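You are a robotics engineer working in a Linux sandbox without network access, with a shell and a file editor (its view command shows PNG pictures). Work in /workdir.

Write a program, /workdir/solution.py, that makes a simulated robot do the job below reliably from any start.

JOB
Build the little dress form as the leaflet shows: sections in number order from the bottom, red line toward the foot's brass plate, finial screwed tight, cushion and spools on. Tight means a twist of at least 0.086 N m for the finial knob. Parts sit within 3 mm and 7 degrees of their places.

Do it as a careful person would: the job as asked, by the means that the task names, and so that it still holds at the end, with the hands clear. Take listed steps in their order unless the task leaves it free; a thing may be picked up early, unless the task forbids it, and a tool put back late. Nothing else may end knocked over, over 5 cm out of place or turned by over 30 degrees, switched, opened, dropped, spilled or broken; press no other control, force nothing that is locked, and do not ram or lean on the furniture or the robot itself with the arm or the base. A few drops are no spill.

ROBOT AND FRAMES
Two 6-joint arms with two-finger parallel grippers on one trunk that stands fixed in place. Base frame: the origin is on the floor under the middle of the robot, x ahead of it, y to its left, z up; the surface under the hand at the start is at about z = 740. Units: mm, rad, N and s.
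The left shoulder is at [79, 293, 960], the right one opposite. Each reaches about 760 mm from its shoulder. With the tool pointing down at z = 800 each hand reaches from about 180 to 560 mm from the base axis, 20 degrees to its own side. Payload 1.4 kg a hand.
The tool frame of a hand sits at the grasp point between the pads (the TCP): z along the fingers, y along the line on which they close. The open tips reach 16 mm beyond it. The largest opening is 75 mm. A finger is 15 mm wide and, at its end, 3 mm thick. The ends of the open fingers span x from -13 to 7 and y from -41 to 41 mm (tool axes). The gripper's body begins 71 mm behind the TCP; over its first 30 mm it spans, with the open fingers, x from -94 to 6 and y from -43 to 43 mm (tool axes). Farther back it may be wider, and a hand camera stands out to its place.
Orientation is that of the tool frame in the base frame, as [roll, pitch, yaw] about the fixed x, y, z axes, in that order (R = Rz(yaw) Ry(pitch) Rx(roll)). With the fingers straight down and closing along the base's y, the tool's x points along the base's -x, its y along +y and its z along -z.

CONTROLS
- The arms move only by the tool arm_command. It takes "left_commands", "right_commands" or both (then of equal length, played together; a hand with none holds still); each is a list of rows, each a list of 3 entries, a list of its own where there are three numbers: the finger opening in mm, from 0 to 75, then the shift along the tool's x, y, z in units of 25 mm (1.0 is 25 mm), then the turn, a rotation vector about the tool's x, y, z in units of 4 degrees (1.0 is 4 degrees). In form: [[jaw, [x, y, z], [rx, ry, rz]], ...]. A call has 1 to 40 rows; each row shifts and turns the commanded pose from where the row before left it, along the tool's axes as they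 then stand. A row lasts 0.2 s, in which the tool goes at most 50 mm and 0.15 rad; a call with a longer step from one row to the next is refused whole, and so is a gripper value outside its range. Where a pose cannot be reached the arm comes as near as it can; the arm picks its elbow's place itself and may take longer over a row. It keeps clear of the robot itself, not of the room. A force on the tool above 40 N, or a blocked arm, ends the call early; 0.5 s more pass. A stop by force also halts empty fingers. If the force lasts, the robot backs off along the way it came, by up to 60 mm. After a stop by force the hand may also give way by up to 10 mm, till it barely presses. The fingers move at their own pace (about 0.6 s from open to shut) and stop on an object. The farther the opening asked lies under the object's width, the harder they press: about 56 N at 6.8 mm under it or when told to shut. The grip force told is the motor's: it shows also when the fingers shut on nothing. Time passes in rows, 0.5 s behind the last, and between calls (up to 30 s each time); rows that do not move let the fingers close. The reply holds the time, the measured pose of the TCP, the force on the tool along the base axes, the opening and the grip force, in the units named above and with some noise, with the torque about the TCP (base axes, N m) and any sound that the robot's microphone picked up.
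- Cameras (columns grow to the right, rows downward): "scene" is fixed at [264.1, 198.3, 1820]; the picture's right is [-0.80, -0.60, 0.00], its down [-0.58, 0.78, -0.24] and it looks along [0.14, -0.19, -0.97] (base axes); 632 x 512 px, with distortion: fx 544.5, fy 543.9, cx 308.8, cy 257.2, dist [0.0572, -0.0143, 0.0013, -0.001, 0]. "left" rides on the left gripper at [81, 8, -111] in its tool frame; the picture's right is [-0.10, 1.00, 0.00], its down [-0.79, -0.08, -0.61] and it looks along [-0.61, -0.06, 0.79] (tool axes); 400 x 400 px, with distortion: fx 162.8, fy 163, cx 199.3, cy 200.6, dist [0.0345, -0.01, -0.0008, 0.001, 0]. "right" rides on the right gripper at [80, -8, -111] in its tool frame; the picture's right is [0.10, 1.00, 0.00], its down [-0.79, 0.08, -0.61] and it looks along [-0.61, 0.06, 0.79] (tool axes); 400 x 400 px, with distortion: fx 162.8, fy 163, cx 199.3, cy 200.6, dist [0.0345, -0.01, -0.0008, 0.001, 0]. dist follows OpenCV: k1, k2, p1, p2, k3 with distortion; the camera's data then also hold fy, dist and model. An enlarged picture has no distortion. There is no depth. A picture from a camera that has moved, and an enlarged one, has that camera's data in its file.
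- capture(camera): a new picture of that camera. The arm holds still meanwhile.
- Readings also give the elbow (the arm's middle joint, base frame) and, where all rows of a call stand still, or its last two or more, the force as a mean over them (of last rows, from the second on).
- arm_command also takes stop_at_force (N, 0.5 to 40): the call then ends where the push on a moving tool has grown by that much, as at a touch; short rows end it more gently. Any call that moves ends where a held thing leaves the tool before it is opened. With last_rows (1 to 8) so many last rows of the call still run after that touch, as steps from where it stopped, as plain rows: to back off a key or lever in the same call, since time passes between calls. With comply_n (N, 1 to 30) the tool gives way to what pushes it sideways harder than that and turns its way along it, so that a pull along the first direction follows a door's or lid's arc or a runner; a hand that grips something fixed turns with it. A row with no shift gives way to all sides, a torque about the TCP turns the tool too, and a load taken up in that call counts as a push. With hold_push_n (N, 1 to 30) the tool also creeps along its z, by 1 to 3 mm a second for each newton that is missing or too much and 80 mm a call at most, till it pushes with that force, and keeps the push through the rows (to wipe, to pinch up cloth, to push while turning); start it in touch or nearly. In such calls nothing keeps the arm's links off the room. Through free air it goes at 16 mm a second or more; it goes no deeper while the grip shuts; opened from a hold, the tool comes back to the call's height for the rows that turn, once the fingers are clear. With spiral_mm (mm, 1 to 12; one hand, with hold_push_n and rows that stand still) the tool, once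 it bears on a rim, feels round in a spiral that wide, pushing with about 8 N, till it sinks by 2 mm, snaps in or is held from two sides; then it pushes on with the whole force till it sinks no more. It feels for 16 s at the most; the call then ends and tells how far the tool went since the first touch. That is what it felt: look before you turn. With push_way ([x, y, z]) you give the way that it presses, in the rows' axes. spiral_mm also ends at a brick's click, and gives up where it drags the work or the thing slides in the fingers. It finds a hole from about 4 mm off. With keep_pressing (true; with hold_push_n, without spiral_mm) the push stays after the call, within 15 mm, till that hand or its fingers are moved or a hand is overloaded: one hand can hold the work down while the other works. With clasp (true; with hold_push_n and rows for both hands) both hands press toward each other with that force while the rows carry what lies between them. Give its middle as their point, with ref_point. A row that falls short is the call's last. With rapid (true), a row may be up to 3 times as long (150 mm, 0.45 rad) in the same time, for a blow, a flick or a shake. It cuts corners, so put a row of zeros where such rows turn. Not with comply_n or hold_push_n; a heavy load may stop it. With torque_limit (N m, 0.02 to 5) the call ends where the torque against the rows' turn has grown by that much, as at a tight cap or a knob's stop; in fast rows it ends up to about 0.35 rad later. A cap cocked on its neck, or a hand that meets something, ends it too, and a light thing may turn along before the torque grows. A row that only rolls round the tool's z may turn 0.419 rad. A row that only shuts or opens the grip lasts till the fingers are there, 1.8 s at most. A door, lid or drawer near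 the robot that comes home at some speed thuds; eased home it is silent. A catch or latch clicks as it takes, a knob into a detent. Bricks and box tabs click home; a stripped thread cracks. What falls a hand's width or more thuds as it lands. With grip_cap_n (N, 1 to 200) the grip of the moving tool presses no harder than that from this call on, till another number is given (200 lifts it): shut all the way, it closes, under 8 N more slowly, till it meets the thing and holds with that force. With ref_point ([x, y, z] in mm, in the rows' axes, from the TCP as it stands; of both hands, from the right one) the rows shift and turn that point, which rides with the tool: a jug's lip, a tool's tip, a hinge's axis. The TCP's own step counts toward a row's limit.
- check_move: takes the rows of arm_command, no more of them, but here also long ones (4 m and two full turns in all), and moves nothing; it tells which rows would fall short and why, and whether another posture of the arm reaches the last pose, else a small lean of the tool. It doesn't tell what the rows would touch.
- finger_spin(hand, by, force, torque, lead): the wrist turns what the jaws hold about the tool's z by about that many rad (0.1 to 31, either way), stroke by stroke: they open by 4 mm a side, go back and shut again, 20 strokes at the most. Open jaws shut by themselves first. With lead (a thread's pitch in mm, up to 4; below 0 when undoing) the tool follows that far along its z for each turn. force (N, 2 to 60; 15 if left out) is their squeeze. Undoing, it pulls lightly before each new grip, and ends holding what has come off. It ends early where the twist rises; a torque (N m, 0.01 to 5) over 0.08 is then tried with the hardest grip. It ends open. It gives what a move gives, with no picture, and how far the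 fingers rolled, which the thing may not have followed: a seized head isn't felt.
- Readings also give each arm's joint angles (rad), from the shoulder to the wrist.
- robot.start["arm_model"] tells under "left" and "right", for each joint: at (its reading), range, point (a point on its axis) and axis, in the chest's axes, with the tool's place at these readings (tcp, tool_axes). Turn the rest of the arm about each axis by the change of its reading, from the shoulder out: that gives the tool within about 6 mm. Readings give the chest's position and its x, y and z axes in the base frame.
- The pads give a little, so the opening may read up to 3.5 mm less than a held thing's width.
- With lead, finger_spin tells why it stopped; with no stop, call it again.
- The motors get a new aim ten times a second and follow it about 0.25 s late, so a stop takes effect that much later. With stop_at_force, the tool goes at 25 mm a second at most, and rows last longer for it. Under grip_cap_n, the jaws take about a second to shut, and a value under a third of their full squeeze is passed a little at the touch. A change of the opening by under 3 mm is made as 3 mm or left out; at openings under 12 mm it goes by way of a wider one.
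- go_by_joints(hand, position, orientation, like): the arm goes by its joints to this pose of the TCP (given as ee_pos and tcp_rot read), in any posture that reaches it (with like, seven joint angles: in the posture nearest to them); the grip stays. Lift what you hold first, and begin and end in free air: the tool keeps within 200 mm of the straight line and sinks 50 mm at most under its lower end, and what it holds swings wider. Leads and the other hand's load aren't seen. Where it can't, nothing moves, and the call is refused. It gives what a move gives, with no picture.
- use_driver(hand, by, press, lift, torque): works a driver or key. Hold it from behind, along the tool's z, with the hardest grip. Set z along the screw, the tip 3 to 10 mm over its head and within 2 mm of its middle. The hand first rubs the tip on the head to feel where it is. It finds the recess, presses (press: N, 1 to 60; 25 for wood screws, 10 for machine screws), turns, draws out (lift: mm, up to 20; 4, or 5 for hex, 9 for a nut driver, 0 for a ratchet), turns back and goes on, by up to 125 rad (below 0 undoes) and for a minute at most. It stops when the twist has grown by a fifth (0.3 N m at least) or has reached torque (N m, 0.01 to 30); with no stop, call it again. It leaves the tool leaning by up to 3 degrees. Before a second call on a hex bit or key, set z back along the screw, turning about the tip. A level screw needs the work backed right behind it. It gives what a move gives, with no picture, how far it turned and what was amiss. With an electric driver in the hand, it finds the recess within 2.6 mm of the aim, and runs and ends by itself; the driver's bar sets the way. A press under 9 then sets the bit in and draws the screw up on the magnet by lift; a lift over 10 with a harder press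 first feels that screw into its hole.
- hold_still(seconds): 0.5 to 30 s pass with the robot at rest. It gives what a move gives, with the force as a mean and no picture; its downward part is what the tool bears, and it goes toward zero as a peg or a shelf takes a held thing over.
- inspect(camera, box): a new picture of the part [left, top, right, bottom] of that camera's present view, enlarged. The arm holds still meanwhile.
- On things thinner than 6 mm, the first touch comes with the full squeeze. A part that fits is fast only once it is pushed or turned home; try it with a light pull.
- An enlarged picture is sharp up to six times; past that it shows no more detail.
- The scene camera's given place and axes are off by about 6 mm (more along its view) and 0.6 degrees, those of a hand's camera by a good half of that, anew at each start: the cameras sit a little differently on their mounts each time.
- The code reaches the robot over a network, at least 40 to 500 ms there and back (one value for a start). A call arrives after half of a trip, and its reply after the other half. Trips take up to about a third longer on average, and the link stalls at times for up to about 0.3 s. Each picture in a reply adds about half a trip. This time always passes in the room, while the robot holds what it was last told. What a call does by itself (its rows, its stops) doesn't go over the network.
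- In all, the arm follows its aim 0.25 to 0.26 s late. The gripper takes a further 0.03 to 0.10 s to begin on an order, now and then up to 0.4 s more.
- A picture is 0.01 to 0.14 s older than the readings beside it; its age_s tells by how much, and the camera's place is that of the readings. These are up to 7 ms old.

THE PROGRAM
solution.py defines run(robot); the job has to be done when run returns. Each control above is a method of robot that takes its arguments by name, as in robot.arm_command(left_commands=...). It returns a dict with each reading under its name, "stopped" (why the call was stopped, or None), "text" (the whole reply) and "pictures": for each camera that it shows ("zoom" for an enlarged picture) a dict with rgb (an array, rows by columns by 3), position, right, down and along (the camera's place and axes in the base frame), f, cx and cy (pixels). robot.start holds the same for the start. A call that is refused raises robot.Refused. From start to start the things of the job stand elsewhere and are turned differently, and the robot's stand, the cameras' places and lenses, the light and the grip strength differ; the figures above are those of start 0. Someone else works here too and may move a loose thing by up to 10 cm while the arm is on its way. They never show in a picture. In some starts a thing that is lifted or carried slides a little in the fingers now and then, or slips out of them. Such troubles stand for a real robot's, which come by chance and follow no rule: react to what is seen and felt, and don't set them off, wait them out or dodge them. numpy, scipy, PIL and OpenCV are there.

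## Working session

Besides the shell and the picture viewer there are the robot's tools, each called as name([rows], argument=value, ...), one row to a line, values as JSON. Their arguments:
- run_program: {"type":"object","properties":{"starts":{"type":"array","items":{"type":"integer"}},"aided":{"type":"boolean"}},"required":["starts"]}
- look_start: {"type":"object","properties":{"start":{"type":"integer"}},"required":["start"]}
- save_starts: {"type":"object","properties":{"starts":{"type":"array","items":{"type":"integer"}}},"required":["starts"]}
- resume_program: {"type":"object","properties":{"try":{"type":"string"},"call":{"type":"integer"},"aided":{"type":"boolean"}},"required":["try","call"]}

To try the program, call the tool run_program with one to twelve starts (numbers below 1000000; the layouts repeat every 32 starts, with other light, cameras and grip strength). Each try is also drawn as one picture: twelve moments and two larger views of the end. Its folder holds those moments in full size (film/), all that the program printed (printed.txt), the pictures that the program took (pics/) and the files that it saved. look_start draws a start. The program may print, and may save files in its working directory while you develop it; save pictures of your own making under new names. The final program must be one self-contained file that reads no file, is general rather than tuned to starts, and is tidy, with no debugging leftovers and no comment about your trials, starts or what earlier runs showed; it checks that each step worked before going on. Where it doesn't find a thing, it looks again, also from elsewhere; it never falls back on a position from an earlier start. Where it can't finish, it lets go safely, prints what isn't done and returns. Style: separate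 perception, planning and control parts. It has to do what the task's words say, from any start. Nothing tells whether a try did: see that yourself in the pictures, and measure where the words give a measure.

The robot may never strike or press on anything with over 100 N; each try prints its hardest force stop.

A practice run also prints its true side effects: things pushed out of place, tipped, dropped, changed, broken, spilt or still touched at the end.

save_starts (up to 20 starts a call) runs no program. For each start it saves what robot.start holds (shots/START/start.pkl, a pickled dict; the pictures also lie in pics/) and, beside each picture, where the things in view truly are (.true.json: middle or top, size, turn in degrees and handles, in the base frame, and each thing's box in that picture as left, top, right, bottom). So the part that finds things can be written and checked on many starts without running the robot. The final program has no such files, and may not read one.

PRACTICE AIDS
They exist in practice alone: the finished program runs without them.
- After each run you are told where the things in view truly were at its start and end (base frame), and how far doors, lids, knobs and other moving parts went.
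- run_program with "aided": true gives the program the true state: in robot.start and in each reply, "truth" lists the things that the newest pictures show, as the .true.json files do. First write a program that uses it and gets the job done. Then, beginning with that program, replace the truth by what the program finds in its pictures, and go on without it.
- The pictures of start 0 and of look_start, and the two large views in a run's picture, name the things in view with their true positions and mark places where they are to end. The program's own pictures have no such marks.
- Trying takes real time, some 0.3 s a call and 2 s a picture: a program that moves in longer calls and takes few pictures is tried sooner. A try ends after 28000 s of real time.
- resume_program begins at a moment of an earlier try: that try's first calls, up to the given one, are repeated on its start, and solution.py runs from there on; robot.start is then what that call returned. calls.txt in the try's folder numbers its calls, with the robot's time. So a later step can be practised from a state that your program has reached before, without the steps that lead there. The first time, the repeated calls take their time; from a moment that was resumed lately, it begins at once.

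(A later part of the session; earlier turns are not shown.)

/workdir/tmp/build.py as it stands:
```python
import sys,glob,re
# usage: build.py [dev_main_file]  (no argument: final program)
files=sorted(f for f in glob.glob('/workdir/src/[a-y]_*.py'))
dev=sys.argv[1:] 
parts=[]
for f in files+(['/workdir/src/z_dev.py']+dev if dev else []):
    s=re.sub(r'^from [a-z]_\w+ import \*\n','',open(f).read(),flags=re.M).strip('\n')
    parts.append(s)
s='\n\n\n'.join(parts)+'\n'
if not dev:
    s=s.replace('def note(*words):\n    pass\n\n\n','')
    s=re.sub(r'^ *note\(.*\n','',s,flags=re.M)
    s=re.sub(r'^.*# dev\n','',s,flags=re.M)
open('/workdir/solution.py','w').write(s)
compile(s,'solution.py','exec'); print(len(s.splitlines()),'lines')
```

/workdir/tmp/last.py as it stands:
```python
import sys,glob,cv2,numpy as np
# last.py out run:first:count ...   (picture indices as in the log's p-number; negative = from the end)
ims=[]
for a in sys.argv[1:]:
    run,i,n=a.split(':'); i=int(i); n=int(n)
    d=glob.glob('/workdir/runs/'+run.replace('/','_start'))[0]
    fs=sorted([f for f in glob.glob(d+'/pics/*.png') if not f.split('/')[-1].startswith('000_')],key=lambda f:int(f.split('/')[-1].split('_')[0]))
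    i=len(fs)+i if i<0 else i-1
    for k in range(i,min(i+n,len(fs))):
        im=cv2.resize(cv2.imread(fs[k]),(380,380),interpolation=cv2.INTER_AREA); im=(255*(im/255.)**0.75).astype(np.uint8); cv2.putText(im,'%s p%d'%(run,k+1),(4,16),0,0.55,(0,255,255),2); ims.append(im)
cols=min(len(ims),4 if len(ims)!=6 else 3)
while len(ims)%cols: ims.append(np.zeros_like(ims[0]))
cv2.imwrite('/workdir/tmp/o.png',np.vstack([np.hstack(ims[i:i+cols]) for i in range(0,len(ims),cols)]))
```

run_program(starts=[450,451,457,458,462,467,469,471,474,476,477,478])

```text
start 450: the program ran to its end; ended at 1868 s after 945 calls; force stops 0; side effects: none; picture: runs/051_start450/film.png
truly, at the start (base frame, mm): iron foot middle [502.0, 49.0, 763.0], turned -92.0 degrees; pin cushion ring middle [592.0, 213.0, 750.0], turned -11.0 degrees; turned pole middle [693.0, 352.0, 786.0], turned -66.0 degrees; hem board middle [363.0, 18.0, 753.0], turned -152.0 degrees; hem section middle [444.0, -265.0, 754.0], turned 130.0 degrees; hip section middle [322.0, 343.0, 754.0], turned -48.0 degrees; seat section middle [338.0, -155.0, 754.0], turned 174.0 degrees; belly section middle [623.0, 90.0, 754.0], turned 70.0 degrees; waist section middle [312.0, -351.0, 754.0], turned 151.0 degrees; rib section middle [556.0, 418.0, 755.0], turned 70.0 degrees; bust section middle [622.0, -190.0, 754.0], turned -89.0 degrees; shoulder section middle [431.0, 277.0, 763.0], turned 110.0 degrees; neck piece middle [390.0, -86.0, 749.0], turned -100.0 degrees; short thread spool middle [551.0, -252.0, 756.0], turned 49.0 degrees; short thread spool middle [737.0, -183.0, 756.0], turned -64.0 degrees; finial knob middle [350.0, -243.0, 754.0], turned -60.0 degrees
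truly, at the end (base frame, mm): iron foot middle [344.0, -7.0, 763.0], turned -92.0 degrees; pin cushion ring middle [344.0, -6.0, 762.0], turned -107.0 degrees; turned pole middle [344.0, -8.0, 800.0], turned 178.0 degrees; hem board middle [345.0, -8.0, 847.0], turned -90.0 degrees; hem section middle [346.0, -8.0, 866.0], turned -90.0 degrees; hip section middle [346.0, -8.0, 887.0], turned -91.0 degrees; seat section middle [345.0, -8.0, 908.0], turned -91.0 degrees; belly section middle [344.0, -8.0, 929.0], turned -90.0 degrees; waist section middle [342.0, -8.0, 950.0], turned -91.0 degrees; rib section middle [339.0, -8.0, 971.0], turned -91.0 degrees; bust section middle [339.0, -7.0, 992.0], turned -91.0 degrees; shoulder section middle [343.0, -7.0, 1022.0], turned -91.0 degrees; neck piece middle [344.0, -7.0, 1028.0], turned -59.0 degrees; short thread spool middle [347.0, 55.0, 768.0], turned 103.0 degrees; short thread spool middle [342.0, -70.0, 768.0], turned -8.0 degrees; finial knob middle [344.0, -7.0, 1051.0], turned -30.0 degrees
The dress form is built and its finial is tight.

start 451: the program ran to its end; ended at 1929 s after 1046 calls; force stops 0; side effects: none; picture: runs/051_start451/film.png
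truly, at the start (base frame, mm): iron foot middle [473.0, -121.0, 763.0], turned -87.0 degrees; pin cushion ring middle [590.0, -11.0, 750.0], turned -105.0 degrees; turned pole middle [739.0, 58.0, 786.0], turned -126.0 degrees; hem board middle [403.0, -332.0, 753.0], turned 91.0 degrees; hem section middle [366.0, -479.0, 754.0], turned -23.0 degrees; hip section middle [311.0, 114.0, 754.0], turned -38.0 degrees; seat section middle [334.0, -80.0, 755.0], turned 131.0 degrees; belly section middle [710.0, 131.0, 754.0], turned -136.0 degrees; waist section middle [750.0, -506.0, 754.0], turned 40.0 degrees; rib section middle [477.0, 243.0, 754.0], turned -160.0 degrees; bust section middle [321.0, -269.0, 754.0], turned 82.0 degrees; shoulder section middle [473.0, 70.0, 763.0], turned -38.0 degrees; neck piece middle [591.0, -153.0, 749.0], turned -49.0 degrees; short thread spool middle [475.0, -415.0, 756.0], turned -46.0 degrees; short thread spool middle [524.0, -502.0, 756.0], turned -40.0 degrees; finial knob middle [603.0, -307.0, 754.0], turned -12.0 degrees
truly, at the end (base frame, mm): iron foot middle [336.0, -4.0, 763.0], turned -90.0 degrees; pin cushion ring middle [337.0, -5.0, 762.0], turned -14.0 degrees; turned pole middle [336.0, -4.0, 800.0], turned 180.0 degrees; hem board middle [337.0, -4.0, 847.0], turned -89.0 degrees; hem section middle [338.0, -4.0, 866.0], turned -90.0 degrees; hip section middle [338.0, -4.0, 887.0], turned -90.0 degrees; seat section middle [338.0, -4.0, 908.0], turned -90.0 degrees; belly section middle [336.0, -4.0, 929.0], turned -91.0 degrees; waist section middle [335.0, -5.0, 950.0], turned -91.0 degrees; rib section middle [331.0, -5.0, 971.0], turned -90.0 degrees; bust section middle [331.0, -5.0, 992.0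], turned -90.0 degrees; shoulder section middle [335.0, -5.0, 1022.0], turned -90.0 degrees; neck piece middle [336.0, -5.0, 1028.0], turned -18.0 degrees; short thread spool middle [336.0, 58.0, 768.0], turned 9.0 degrees; short thread spool middle [336.0, -66.0, 768.0], turned 22.0 degrees; finial knob middle [336.0, -5.0, 1051.0], turned 56.0 degrees
The dress form is built and its finial is tight.

start 457: the program ran to its end; ended at 1672 s after 975 calls; force stops 0; side effects: none; picture: runs/051_start457/film.png
truly, at the start (base frame, mm): iron foot middle [527.0, 38.0, 763.0], turned -175.0 degrees; pin cushion ring middle [625.0, 310.0, 750.0], turned 11.0 degrees; turned pole middle [265.0, 274.0, 786.0], turned 161.0 degrees; hem board middle [335.0, 34.0, 753.0], turned -77.0 degrees; hem section middle [462.0, -272.0, 755.0], turned -91.0 degrees; hip section middle [276.0, 183.0, 754.0], turned 131.0 degrees; seat section middle [291.0, -62.0, 754.0], turned -175.0 degrees; belly section middle [364.0, 420.0, 754.0], turned 68.0 degrees; waist section middle [516.0, -76.0, 755.0], turned -164.0 degrees; rib section middle [446.0, 336.0, 754.0], turned -89.0 degrees; bust section middle [392.0, -144.0, 754.0], turned -91.0 degrees; shoulder section middle [477.0, 187.0, 763.0], turned 120.0 degrees; neck piece middle [270.0, -178.0, 749.0], turned 109.0 degrees; short thread spool middle [311.0, -271.0, 756.0], turned -25.0 degrees; short thread spool middle [592.0, -114.0, 756.0], turned 116.0 degrees; finial knob middle [405.0, -6.0, 754.0], turned -3.0 degrees
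truly, at the end (base frame, mm): iron foot middle [346.0, 1.0, 763.0], turned -91.0 degrees; pin cushion ring middle [346.0, 2.0, 762.0], turned -34.0 degrees; turned pole middle [346.0, 1.0, 800.0], turned 179.0 degrees; hem board middle [347.0, 2.0, 847.0], turned -91.0 degrees; hem section middle [348.0, 2.0, 866.0], turned -91.0 degrees; hip section middle [349.0, 2.0, 887.0], turned -92.0 degrees; seat section middle [348.0, 2.0, 908.0], turned -92.0 degrees; belly section middle [347.0, 2.0, 929.0], turned -92.0 degrees; waist section middle [345.0, 2.0, 950.0], turned -92.0 degrees; rib section middle [342.0, 2.0, 971.0], turned -92.0 degrees; bust section middle [342.0, 1.0, 992.0], turned -91.0 degrees; shoulder section middle [345.0, 1.0, 1022.0], turned -91.0 degrees; neck piece middle [346.0, 1.0, 1028.0], turned 112.0 degrees; short thread spool middle [348.0, 63.0, 768.0], turned -15.0 degrees; short thread spool middle [345.0, -61.0, 768.0], turned 130.0 degrees; finial knob middle [346.0, 1.0, 1051.0], turned 13.0 degrees
The dress form is built and its finial is tight.

start 458: the program ran to its end; ended at 1752 s after 969 calls; force stops 0; side effects: none; picture: runs/051_start458/film.png
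truly, at the start (base frame, mm): iron foot middle [472.0, -129.0, 763.0], turned -100.0 degrees; pin cushion ring middle [567.0, 41.0, 750.0], turned -9.0 degrees; turned pole middle [598.0, -167.0, 786.0], turned -102.0 degrees; hem board middle [266.0, -25.0, 753.0], turned -144.0 degrees; hem section middle [604.0, -296.0, 755.0], turned -93.0 degrees; hip section middle [388.0, 111.0, 754.0], turned -109.0 degrees; seat section middle [309.0, -375.0, 754.0], turned 150.0 degrees; belly section middle [594.0, 282.0, 754.0], turned -41.0 degrees; waist section middle [304.0, -270.0, 754.0], turned -11.0 degrees; rib section middle [401.0, 251.0, 754.0], turned -54.0 degrees; bust section middle [581.0, -505.0, 754.0], turned 85.0 degrees; shoulder section middle [676.0, 163.0, 763.0], turned 19.0 degrees; neck piece middle [468.0, 15.0, 749.0], turned 58.0 degrees; short thread spool middle [421.0, -312.0, 756.0], turned -156.0 degrees; short thread spool middle [417.0, -389.0, 756.0], turned 12.0 degrees; finial knob middle [365.0, -157.0, 754.0], turned -79.0 degrees
truly, at the end (base frame, mm): iron foot middle [345.0, -3.0, 763.0], turned -90.0 degrees; pin cushion ring middle [346.0, -1.0, 762.0], turned -70.0 degrees; turned pole middle [346.0, -3.0, 800.0], turned 0.0 degrees; hem board middle [347.0, -3.0, 847.0], turned -91.0 degrees; hem section middle [348.0, -3.0, 866.0], turned -90.0 degrees; hip section middle [348.0, -3.0, 887.0], turned -90.0 degrees; seat section middle [347.0, -3.0, 908.0], turned -90.0 degrees; belly section middle [346.0, -3.0, 929.0], turned -90.0 degrees; waist section middle [344.0, -3.0, 950.0], turned -90.0 degrees; rib section middle [340.0, -3.0, 971.0], turned -90.0 degrees; bust section middle [340.0, -3.0, 992.0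], turned -90.0 degrees; shoulder section middle [344.0, -2.0, 1022.0], turned -90.0 degrees; neck piece middle [345.0, -3.0, 1028.0], turned 66.0 degrees; short thread spool middle [346.0, 60.0, 768.0], turned -93.0 degrees; short thread spool middle [345.0, -65.0, 768.0], turned 62.0 degrees; finial knob middle [345.0, -2.0, 1051.0], turned -97.0 degrees
Setback: stopped in row 10 (right hand): the held thing left the tool; the commanded pose is now the measured one
Setback: stopped in row 11 (right hand): the held thing left the tool; the commanded pose is now the measured one
The dress form is built and its finial is tight.

start 462: the program ran to its end; ended at 1838 s after 1100 calls; force stops 0; side effects: none; picture: runs/051_start462/film.png
truly, at the start (base frame, mm): iron foot middle [565.0, -91.0, 763.0], turned -85.0 degrees; pin cushion ring middle [709.0, 20.0, 750.0], turned 130.0 degrees; turned pole middle [701.0, -64.0, 786.0], turned 27.0 degrees; hem board middle [392.0, 5.0, 753.0], turned -146.0 degrees; hem section middle [652.0, -505.0, 754.0], turned 38.0 degrees; hip section middle [408.0, -107.0, 754.0], turned 14.0 degrees; seat section middle [409.0, -218.0, 754.0], turned 25.0 degrees; belly section middle [530.0, 296.0, 754.0], turned -25.0 degrees; waist section middle [344.0, -436.0, 754.0], turned -35.0 degrees; rib section middle [373.0, 225.0, 754.0], turned -125.0 degrees; bust section middle [664.0, -263.0, 754.0], turned -40.0 degrees; shoulder section middle [487.0, 102.0, 763.0], turned 168.0 degrees; neck piece middle [636.0, -412.0, 749.0], turned -24.0 degrees; short thread spool middle [445.0, -327.0, 756.0], turned 73.0 degrees; short thread spool middle [551.0, -300.0, 756.0], turned -135.0 degrees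; finial knob middle [319.0, -235.0, 754.0], turned 41.0 degrees
truly, at the end (base frame, mm): iron foot middle [338.0, -2.0, 763.0], turned -90.0 degrees; pin cushion ring middle [337.0, -3.0, 762.0], turned 42.0 degrees; turned pole middle [338.0, -2.0, 800.0], turned 90.0 degrees; hem board middle [339.0, -2.0, 847.0], turned -88.0 degrees; hem section middle [340.0, -3.0, 866.0], turned -88.0 degrees; hip section middle [340.0, -3.0, 887.0], turned -88.0 degrees; seat section middle [340.0, -3.0, 908.0], turned -89.0 degrees; belly section middle [338.0, -3.0, 929.0], turned -89.0 degrees; waist section middle [337.0, -3.0, 950.0], turned -90.0 degrees; rib section middle [333.0, -3.0, 971.0], turned -91.0 degrees; bust section middle [333.0, -2.0, 992.0], turned -91.0 degrees; shoulder section middle [337.0, -2.0, 1022.0], turned -91.0 degrees; neck piece middle [338.0, -2.0, 1028.0], turned 81.0 degrees; short thread spool middle [337.0, -64.0, 768.0], turned -91.0 degrees; finial knob middle [338.0, -2.0, 1051.0], turned 86.0 degrees; short diamond point middle [448.0, 510.0, 788.0], turned -90.0 degrees
Setback: the cushion doesn't sit right
Setback: stopped in row 4 (right hand): the held thing left the tool; the commanded pose is now the measured one
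The dress form is built and its finial is tight.

start 467: the program ran to its end; ended at 2239 s after 1214 calls; force stops 0; side effects: none; picture: runs/051_start467/film.png
truly, at the start (base frame, mm): iron foot middle [448.0, -110.0, 763.0], turned -90.0 degrees; pin cushion ring middle [567.0, -76.0, 750.0], turned 45.0 degrees; turned pole middle [504.0, 38.0, 786.0], turned -72.0 degrees; hem board middle [321.0, -125.0, 753.0], turned -70.0 degrees; hem section middle [481.0, -418.0, 755.0], turned -63.0 degrees; hip section middle [296.0, 88.0, 754.0], turned -161.0 degrees; seat section middle [345.0, -320.0, 754.0], turned -8.0 degrees; belly section middle [431.0, 239.0, 754.0], turned -121.0 degrees; waist section middle [507.0, -279.0, 754.0], turned -15.0 degrees; rib section middle [294.0, 241.0, 754.0], turned 31.0 degrees; bust section middle [636.0, -519.0, 754.0], turned -55.0 degrees; shoulder section middle [415.0, 113.0, 763.0], turned 156.0 degrees; neck piece middle [556.0, -167.0, 749.0], turned -19.0 degrees; short thread spool middle [408.0, -238.0, 756.0], turned 6.0 degrees; short thread spool middle [232.0, -322.0, 756.0], turned 141.0 degrees; finial knob middle [290.0, -498.0, 754.0], turned 149.0 degrees
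truly, at the end (base frame, mm): iron foot middle [362.0, -1.0, 763.0], turned -90.0 degrees; pin cushion ring middle [362.0, -2.0, 762.0], turned 167.0 degrees; turned pole middle [362.0, 0.0, 800.0], turned 180.0 degrees; hem board middle [363.0, 0.0, 847.0], turned -90.0 degrees; hem section middle [364.0, 0.0, 866.0], turned -91.0 degrees; hip section middle [364.0, 0.0, 887.0], turned -91.0 degrees; seat section middle [364.0, 0.0, 908.0], turned -91.0 degrees; belly section middle [363.0, 0.0, 929.0], turned -91.0 degrees; waist section middle [361.0, 0.0, 950.0], turned -90.0 degrees; rib section middle [358.0, 0.0, 971.0], turned -91.0 degrees; bust section middle [358.0, 0.0, 992.0], turned -90.0 degrees; shoulder section middle [361.0, -1.0, 1022.0], turned -90.0 degrees; neck piece middle [362.0, -1.0, 1028.0], turned 60.0 degrees; short thread spool middle [363.0, 61.0, 768.0], turned 30.0 degrees; short thread spool middle [362.0, -62.0, 768.0], turned -164.0 degrees; finial knob middle [362.0, -1.0, 1051.0], turned -63.0 degrees
Setback: the foot isn't where it was
Setback: stopped in row 7 (right hand): the held thing left the tool; the commanded pose is now the measured one
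Setback: stopped in row 16 (right hand): the held thing left the tool; the commanded pose is now the measured one
The dress form is built and its finial is tight.

start 469: the program ran to its end; ended at 2356 s after 1099 calls; force stops 0; side effects: none; picture: runs/051_start469/film.png
truly, at the start (base frame, mm): iron foot middle [548.0, -160.0, 763.0], turned -90.0 degrees; pin cushion ring middle [535.0, 12.0, 750.0], turned -122.0 degrees; turned pole middle [638.0, -39.0, 786.0], turned -105.0 degrees; hem board middle [416.0, -95.0, 753.0], turned 21.0 degrees; hem section middle [692.0, -463.0, 755.0], turned 118.0 degrees; hip section middle [607.0, 260.0, 754.0], turned 59.0 degrees; seat section middle [359.0, -311.0, 754.0], turned 2.0 degrees; belly section middle [702.0, -118.0, 754.0], turned 79.0 degrees; waist section middle [538.0, -306.0, 754.0], turned -89.0 degrees; rib section middle [362.0, 122.0, 754.0], turned 171.0 degrees; bust section middle [699.0, -247.0, 754.0], turned 72.0 degrees; shoulder section middle [709.0, 67.0, 763.0], turned -113.0 degrees; neck piece middle [454.0, -542.0, 749.0], turned -104.0 degrees; short thread spool middle [523.0, -391.0, 756.0], turned 39.0 degrees; short thread spool middle [465.0, -353.0, 756.0], turned -55.0 degrees; finial knob middle [431.0, -180.0, 754.0], turned -46.0 degrees
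truly, at the end (base frame, mm): iron foot middle [385.0, -10.0, 763.0], turned -88.0 degrees; pin cushion ring middle [384.0, -9.0, 762.0], turned -160.0 degrees; turned pole middle [385.0, -10.0, 800.0], turned 2.0 degrees; hem board middle [386.0, -9.0, 847.0], turned -89.0 degrees; hem section middle [387.0, -9.0, 866.0], turned -89.0 degrees; hip section middle [387.0, -9.0, 887.0], turned -90.0 degrees; seat section middle [387.0, -9.0, 908.0], turned -90.0 degrees; belly section middle [386.0, -10.0, 929.0], turned -90.0 degrees; waist section middle [384.0, -10.0, 950.0], turned -89.0 degrees; rib section middle [380.0, -10.0, 971.0], turned -89.0 degrees; bust section middle [380.0, -10.0, 992.0], turned -89.0 degrees; shoulder section middle [384.0, -10.0, 1022.0], turned -89.0 degrees; neck piece middle [385.0, -10.0, 1028.0], turned 45.0 degrees; short thread spool middle [383.0, 52.0, 768.0], turned 95.0 degrees; short thread spool middle [386.0, -72.0, 768.0], turned -9.0 degrees; finial knob middle [385.0, -10.0, 1051.0], turned 21.0 degrees
Setback: the shoulder doesn't sit right
The dress form is built and its finial is tight.

start 471: the program ran to its end; ended at 1899 s after 1018 calls; force stops 0; side effects: none; picture: runs/051_start471/film.png
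truly, at the start (base frame, mm): iron foot middle [417.0, 99.0, 763.0], turned -42.0 degrees; pin cushion ring middle [599.0, 105.0, 750.0], turned -46.0 degrees; turned pole middle [399.0, 386.0, 786.0], turned -143.0 degrees; hem board middle [226.0, 7.0, 753.0], turned 40.0 degrees; hem section middle [592.0, -30.0, 754.0], turned -45.0 degrees; hip section middle [234.0, 156.0, 754.0], turned 70.0 degrees; seat section middle [388.0, -104.0, 754.0], turned 142.0 degrees; belly section middle [614.0, 304.0, 754.0], turned 133.0 degrees; waist section middle [297.0, -351.0, 754.0], turned 153.0 degrees; rib section middle [285.0, 268.0, 754.0], turned 96.0 degrees; bust section middle [395.0, -364.0, 754.0], turned 92.0 degrees; shoulder section middle [380.0, 287.0, 763.0], turned 128.0 degrees; neck piece middle [372.0, -232.0, 749.0], turned 60.0 degrees; short thread spool middle [534.0, -334.0, 756.0], turned 66.0 degrees; short thread spool middle [594.0, -379.0, 756.0], turned -104.0 degrees; finial knob middle [601.0, -230.0, 754.0], turned 113.0 degrees
truly, at the end (base frame, mm): iron foot middle [347.0, -3.0, 763.0], turned -90.0 degrees; pin cushion ring middle [347.0, -2.0, 762.0], turned -116.0 degrees; turned pole middle [347.0, -3.0, 800.0], turned 90.0 degrees; hem board middle [348.0, -2.0, 847.0], turned -90.0 degrees; hem section middle [350.0, -2.0, 866.0], turned -90.0 degrees; hip section middle [350.0, -2.0, 887.0], turned -91.0 degrees; seat section middle [349.0, -2.0, 908.0], turned -90.0 degrees; belly section middle [348.0, -2.0, 929.0], turned -90.0 degrees; waist section middle [346.0, -2.0, 950.0], turned -90.0 degrees; rib section middle [343.0, -2.0, 971.0], turned -90.0 degrees; bust section middle [342.0, -2.0, 992.0], turned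 -90.0 degrees; shoulder section middle [346.0, -2.0, 1022.0], turned -90.0 degrees; neck piece middle [347.0, -3.0, 1028.0], turned 129.0 degrees; short thread spool middle [347.0, 59.0, 768.0], turned 121.0 degrees; finial knob middle [347.0, -2.0, 1051.0], turned 167.0 degrees; pearl middle [338.0, 497.0, 750.0], turned -90.0 degrees
Setback: the hem board isn't where it was
Setback: the pole doesn't show where it should
The dress form is built and its finial is tight.

start 474: the program ran to its end; ended at 2325 s after 1110 calls; force stops 0; side effects: none; picture: runs/051_start474/film.png
truly, at the start (base frame, mm): iron foot middle [557.0, -107.0, 763.0], turned -96.0 degrees; pin cushion ring middle [674.0, 45.0, 750.0], turned 167.0 degrees; turned pole middle [743.0, 70.0, 786.0], turned -180.0 degrees; hem board middle [389.0, -125.0, 753.0], turned 6.0 degrees; hem section middle [546.0, -273.0, 754.0], turned 135.0 degrees; hip section middle [423.0, -12.0, 754.0], turned -101.0 degrees; seat section middle [395.0, -219.0, 754.0], turned -178.0 degrees; belly section middle [493.0, 205.0, 754.0], turned -3.0 degrees; waist section middle [579.0, -537.0, 754.0], turned 97.0 degrees; rib section middle [355.0, 214.0, 754.0], turned 43.0 degrees; bust section middle [688.0, -203.0, 754.0], turned 69.0 degrees; shoulder section middle [523.0, 72.0, 763.0], turned 121.0 degrees; neck piece middle [505.0, -459.0, 749.0], turned -29.0 degrees; short thread spool middle [565.0, -361.0, 756.0], turned 16.0 degrees; short thread spool middle [340.0, -427.0, 756.0], turned -178.0 degrees; finial knob middle [398.0, -423.0, 754.0], turned 49.0 degrees
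truly, at the end (base frame, mm): iron foot middle [382.0, 0.0, 763.0], turned -90.0 degrees; pin cushion ring middle [383.0, 1.0, 762.0], turned 92.0 degrees; turned pole middle [383.0, 0.0, 800.0], turned 179.0 degrees; hem board middle [384.0, 0.0, 847.0], turned -91.0 degrees; hem section middle [385.0, 0.0, 866.0], turned -91.0 degrees; hip section middle [385.0, 1.0, 887.0], turned -91.0 degrees; seat section middle [385.0, 1.0, 908.0], turned -90.0 degrees; belly section middle [384.0, 1.0, 929.0], turned -90.0 degrees; waist section middle [382.0, 2.0, 950.0], turned -90.0 degrees; rib section middle [379.0, 2.0, 971.0], turned -90.0 degrees; bust section middle [379.0, 1.0, 992.0], turned -90.0 degrees; shoulder section middle [382.0, 2.0, 1022.0], turned -90.0 degrees; neck piece middle [383.0, 2.0, 1028.0], turned 88.0 degrees; short thread spool middle [383.0, 62.0, 768.0], turned 121.0 degrees; short thread spool middle [382.0, -63.0, 768.0], turned -84.0 degrees; finial knob middle [383.0, 2.0, 1051.0], turned 166.0 degrees
Setback: stopped in row 4 (left hand): the held thing left the tool; the commanded pose is now the measured one
Setback: stopped in row 18 (right hand): the arm was blocked; the commanded pose is now the measured one
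Setback: stopped in row 11 (right hand): the held thing left the tool; the commanded pose is now the measured one
Setback: stopped in row 5 (right hand): the held thing left the tool; the commanded pose is now the measured one
Setback: stopped in row 18 (right hand): the arm was blocked; the commanded pose is now the measured one
Setback: stopped in row 12 (right hand): the arm was blocked; the commanded pose is now the measured one
Setback: stopped in row 12 (right hand): the arm was blocked; the commanded pose is now the measured one
Setback: the hand doesn't get to the pole
Setback: the section 2 isn't where it was
The dress form is built and its finial is tight.

start 476: the program ran to its end; ended at 1754 s after 1016 calls; force stops 0; side effects: none; picture: runs/051_start476/film.png
truly, at the start (base frame, mm): iron foot middle [498.0, 40.0, 763.0], turned -90.0 degrees; pin cushion ring middle [565.0, 218.0, 750.0], turned -9.0 degrees; turned pole middle [642.0, 329.0, 786.0], turned 178.0 degrees; hem board middle [363.0, 51.0, 753.0], turned -164.0 degrees; hem section middle [333.0, -263.0, 754.0], turned 166.0 degrees; hip section middle [353.0, 188.0, 754.0], turned 166.0 degrees; seat section middle [383.0, -108.0, 754.0], turned 75.0 degrees; belly section middle [590.0, 418.0, 754.0], turned 59.0 degrees; waist section middle [628.0, -303.0, 754.0], turned 176.0 degrees; rib section middle [354.0, 422.0, 755.0], turned 72.0 degrees; bust section middle [466.0, -247.0, 754.0], turned 60.0 degrees; shoulder section middle [482.0, 207.0, 763.0], turned -102.0 degrees; neck piece middle [635.0, -4.0, 749.0], turned 6.0 degrees; short thread spool middle [620.0, -115.0, 756.0], turned 114.0 degrees; short thread spool middle [488.0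, -381.0, 756.0], turned -114.0 degrees; finial knob middle [765.0, -332.0, 754.0], turned -113.0 degrees
truly, at the end (base frame, mm): iron foot middle [343.0, -2.0, 763.0], turned -91.0 degrees; pin cushion ring middle [343.0, -1.0, 762.0], turned -125.0 degrees; turned pole middle [343.0, -2.0, 800.0], turned 89.0 degrees; hem board middle [345.0, -2.0, 847.0], turned -89.0 degrees; hem section middle [345.0, -2.0, 866.0], turned -89.0 degrees; hip section middle [346.0, -2.0, 887.0], turned -90.0 degrees; seat section middle [345.0, -1.0, 908.0], turned -90.0 degrees; belly section middle [344.0, -1.0, 929.0], turned -90.0 degrees; waist section middle [343.0, -1.0, 950.0], turned -90.0 degrees; rib section middle [339.0, -1.0, 971.0], turned -91.0 degrees; bust section middle [339.0, -1.0, 992.0], turned -90.0 degrees; shoulder section middle [343.0, -2.0, 1022.0], turned -90.0 degrees; neck piece middle [344.0, -2.0, 1028.0], turned -20.0 degrees; short thread spool middle [343.0, 59.0, 768.0], turned 137.0 degrees; short thread spool middle [342.0, -65.0, 768.0], turned -59.0 degrees; finial knob middle [344.0, -2.0, 1051.0], turned -46.0 degrees
Setback: the hand doesn't get to the finial
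The dress form is built and its finial is tight.

start 477: the program ran to its end; ended at 1680 s after 997 calls; force stops 0; side effects: none; picture: runs/051_start477/film.png
truly, at the start (base frame, mm): iron foot middle [473.0, -58.0, 763.0], turned -86.0 degrees; pin cushion ring middle [606.0, 83.0, 750.0], turned -44.0 degrees; turned pole middle [482.0, 371.0, 786.0], turned 70.0 degrees; hem board middle [331.0, -41.0, 753.0], turned 108.0 degrees; hem section middle [335.0, -368.0, 755.0], turned 0.0 degrees; hip section middle [340.0, 111.0, 754.0], turned 172.0 degrees; seat section middle [345.0, -249.0, 754.0], turned -104.0 degrees; belly section middle [394.0, 197.0, 754.0], turned -1.0 degrees; waist section middle [441.0, -350.0, 754.0], turned -175.0 degrees; rib section middle [366.0, 301.0, 754.0], turned -112.0 degrees; bust section middle [521.0, -461.0, 754.0], turned -70.0 degrees; shoulder section middle [485.0, 138.0, 763.0], turned 71.0 degrees; neck piece middle [447.0, -207.0, 749.0], turned -141.0 degrees; short thread spool middle [630.0, -99.0, 756.0], turned -179.0 degrees; short thread spool middle [447.0, -415.0, 756.0], turned -106.0 degrees; finial knob middle [563.0, -347.0, 754.0], turned -44.0 degrees
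truly, at the end (base frame, mm): iron foot middle [344.0, 2.0, 763.0], turned -89.0 degrees; pin cushion ring middle [344.0, 3.0, 762.0], turned -113.0 degrees; turned pole middle [344.0, 3.0, 800.0], turned 1.0 degrees; hem board middle [345.0, 3.0, 847.0], turned -88.0 degrees; hem section middle [346.0, 3.0, 866.0], turned -88.0 degrees; hip section middle [347.0, 2.0, 887.0], turned -89.0 degrees; seat section middle [346.0, 2.0, 908.0], turned -89.0 degrees; belly section middle [345.0, 3.0, 929.0], turned -89.0 degrees; waist section middle [343.0, 3.0, 950.0], turned -89.0 degrees; rib section middle [340.0, 3.0, 971.0], turned -89.0 degrees; bust section middle [340.0, 3.0, 992.0], turned -89.0 degrees; shoulder section middle [343.0, 3.0, 1022.0], turned -89.0 degrees; neck piece middle [344.0, 2.0, 1028.0], turned -88.0 degrees; short thread spool middle [343.0, 64.0, 768.0], turned -144.0 degrees; short thread spool middle [345.0, -59.0, 768.0], turned 10.0 degrees; finial knob middle [344.0, 3.0, 1051.0], turned 20.0 degrees
Setback: a pose is out of reach
The dress form is built and its finial is tight.

start 478: the program ran to its end; ended at 1763 s after 964 calls; force stops 0; side effects: none; picture: runs/051_start478/film.png
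truly, at the start (base frame, mm): iron foot middle [512.0, 19.0, 763.0], turned -177.0 degrees; pin cushion ring middle [608.0, 398.0, 750.0], turned -1.0 degrees; turned pole middle [681.0, 193.0, 786.0], turned 78.0 degrees; hem board middle [548.0, 206.0, 753.0], turned -32.0 degrees; hem section middle [392.0, -276.0, 754.0], turned -148.0 degrees; hip section middle [352.0, 115.0, 754.0], turned 116.0 degrees; seat section middle [510.0, -137.0, 754.0], turned 154.0 degrees; belly section middle [463.0, 395.0, 754.0], turned 178.0 degrees; waist section middle [342.0, -46.0, 755.0], turned -101.0 degrees; rib section middle [338.0, 264.0, 754.0], turned -173.0 degrees; bust section middle [664.0, -178.0, 754.0], turned -94.0 degrees; shoulder section middle [445.0, 237.0, 763.0], turned -89.0 degrees; neck piece middle [673.0, 65.0, 749.0], turned -27.0 degrees; short thread spool middle [325.0, -122.0, 756.0], turned -6.0 degrees; short thread spool middle [491.0, -409.0, 756.0], turned 96.0 degrees; finial knob middle [488.0, -290.0, 754.0], turned 134.0 degrees
truly, at the end (base frame, mm): iron foot middle [337.0, 46.0, 763.0], turned -91.0 degrees; pin cushion ring middle [336.0, 47.0, 762.0], turned -105.0 degrees; turned pole middle [337.0, 46.0, 800.0], turned -1.0 degrees; hem board middle [338.0, 46.0, 847.0], turned -91.0 degrees; hem section middle [339.0, 46.0, 866.0], turned -91.0 degrees; hip section middle [340.0, 46.0, 887.0], turned -92.0 degrees; seat section middle [339.0, 46.0, 908.0], turned -92.0 degrees; belly section middle [338.0, 46.0, 929.0], turned -92.0 degrees; waist section middle [337.0, 46.0, 950.0], turned -92.0 degrees; rib section middle [333.0, 46.0, 971.0], turned -91.0 degrees; bust section middle [333.0, 45.0, 992.0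], turned -91.0 degrees; shoulder section middle [337.0, 45.0, 1022.0], turned -91.0 degrees; neck piece middle [338.0, 45.0, 1028.0], turned -49.0 degrees; short thread spool middle [338.0, 108.0, 768.0], turned 26.0 degrees; short thread spool middle [336.0, -17.0, 768.0], turned 157.0 degrees; finial knob middle [338.0, 45.0, 1051.0], turned -146.0 degrees
The dress form is built and its finial is tight.
```

```bash
cd /workdir && python3 tmp/build.py && wc -l solution.py && python3 tmp/lint.py | tail -4 && cp solution.py tmp/final_052.py && python3 -m py_compile solution.py && grep -n "note(\|# dev\|open(" solution.py | head
```

```text
2596 lines
2596 solution.py
unused globals ['falls_of', 'outline', 'run', 'section_shape']
self attrs undefined ['items', 'values']
never used ['falls_of', 'outline', 'plate', 'run', 'scatter', 'section_shape', 'share']
long lines []
1877:    def open(self, jaw):
2102:            arm.open(arm.gap + 14)
2409:            self.arms[side].open(strokes.grasp.opening)
2431:        arm.open(strokes.grasp.opening)
```

```bash
cd /workdir && python3 tmp/last.py 051/462:-2:2 051/471:-2:2; ls -la tmp/o.png
```

```text
-rw-r--r-- 1 agent agent 771973 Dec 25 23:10 tmp/o.png
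```

View /workdir/tmp/o.png

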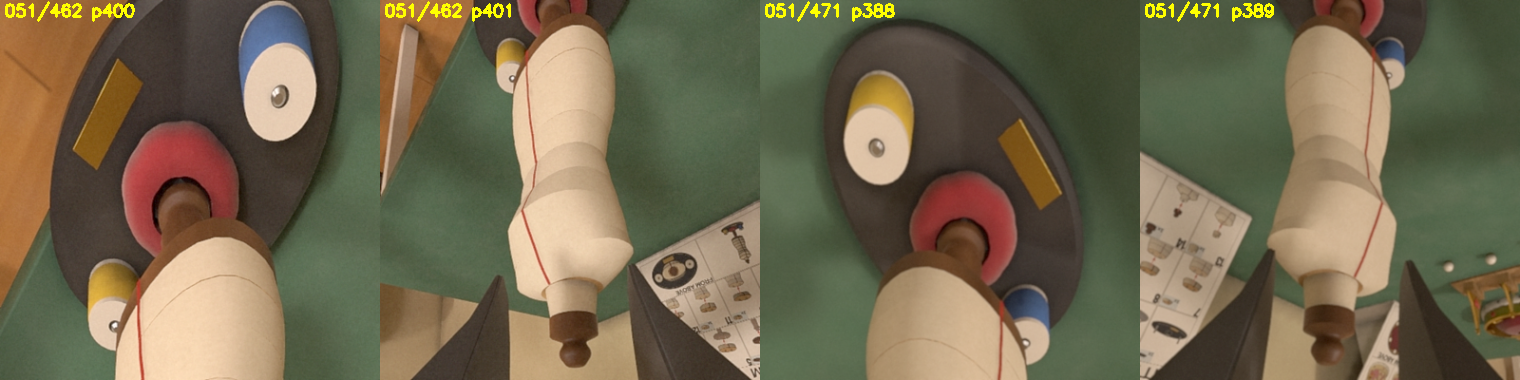

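```bash
cd /workdir && ls runs | sed 's/.*_start//' | sort -n | uniq | tr '\n' ' '; echo; grep -n "falls_of\|def outline\|section_shape\|\.outline\|outline\b" solution.py | head -20
```

```text
0 1 2 3 4 5 6 7 8 9 10 11 12 13 14 15 16 17 18 19 20 21 22 23 24 25 26 27 28 29 30 31 32 33 34 35 36 37 38 39 40 43 44 45 46 47 49 55 57 58 65 66 69 70 73 74 75 79 87 96 97 98 99 100 101 102 103 128 129 131 132 134 135 136 137 138 139 141 143 224 225 226 227 228 229 230 231 232 233 234 235 236 237 238 239 240 242 243 244 245 246 320 322 323 325 327 330 332 336 337 338 339 343 344 345 346 347 353 356 358 360 361 363 365 366 384 385 387 388 391 393 399 404 405 406 408 410 418 421 422 424 428 434 440 443 450 451 457 458 462 467 469 471 474 476 477 478 
211:        """Adds a solid. A ring is (z, outline, material from there on, whether the ring is a sharp edge)."""
213:        for z, outline, _, _ in rings:
214:            self.vertices += [(x, y, z) for x, y in outline + at]
215:        self.vertices += [(*(outline.mean(0) + at), z) for z, outline, _, _ in (rings[-1], rings[0])]
320:def section_shape(number):
391:    **{name: section_shape(number + 1) for number, name in enumerate(SECTIONS)},
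396:def falls_of(name):
406:FALLS = {name: falls_of(name) for name in SHAPES}
415:    def outline(back, inner, outer):
418:    return shape.loft([(z, outline(*rest), "gripper", 0) for z, *rest in FINGER])
427:PALM = [Shape().loft([(z, outline, "gripper", 0) for z in span]).finish() for span, outline in (
602:            outline = Outline(view.shrunk(factor), shape, self.pose, others, reach, on_felt)
603:            if len(outline.points) < 12:
606:                errors, slopes = outline.errors(self.pose)
607:                weights = outline.strength / (1 + (errors / scale) ** 2) ** 2
612:        close = abs(outline.errors(self.pose)[0]) < max(0.7, shape.tolerance / pixel)
613:        met = close * np.minimum(2 * outline.strength, 1)
614:        self.support = outline.contrast @ met
615:        self.quality = self.support / outline.contrast.sum()
616:        marks = np.isin(outline.sides, [MATERIAL["red"], MATERIAL["brass"]]).any(0)
```

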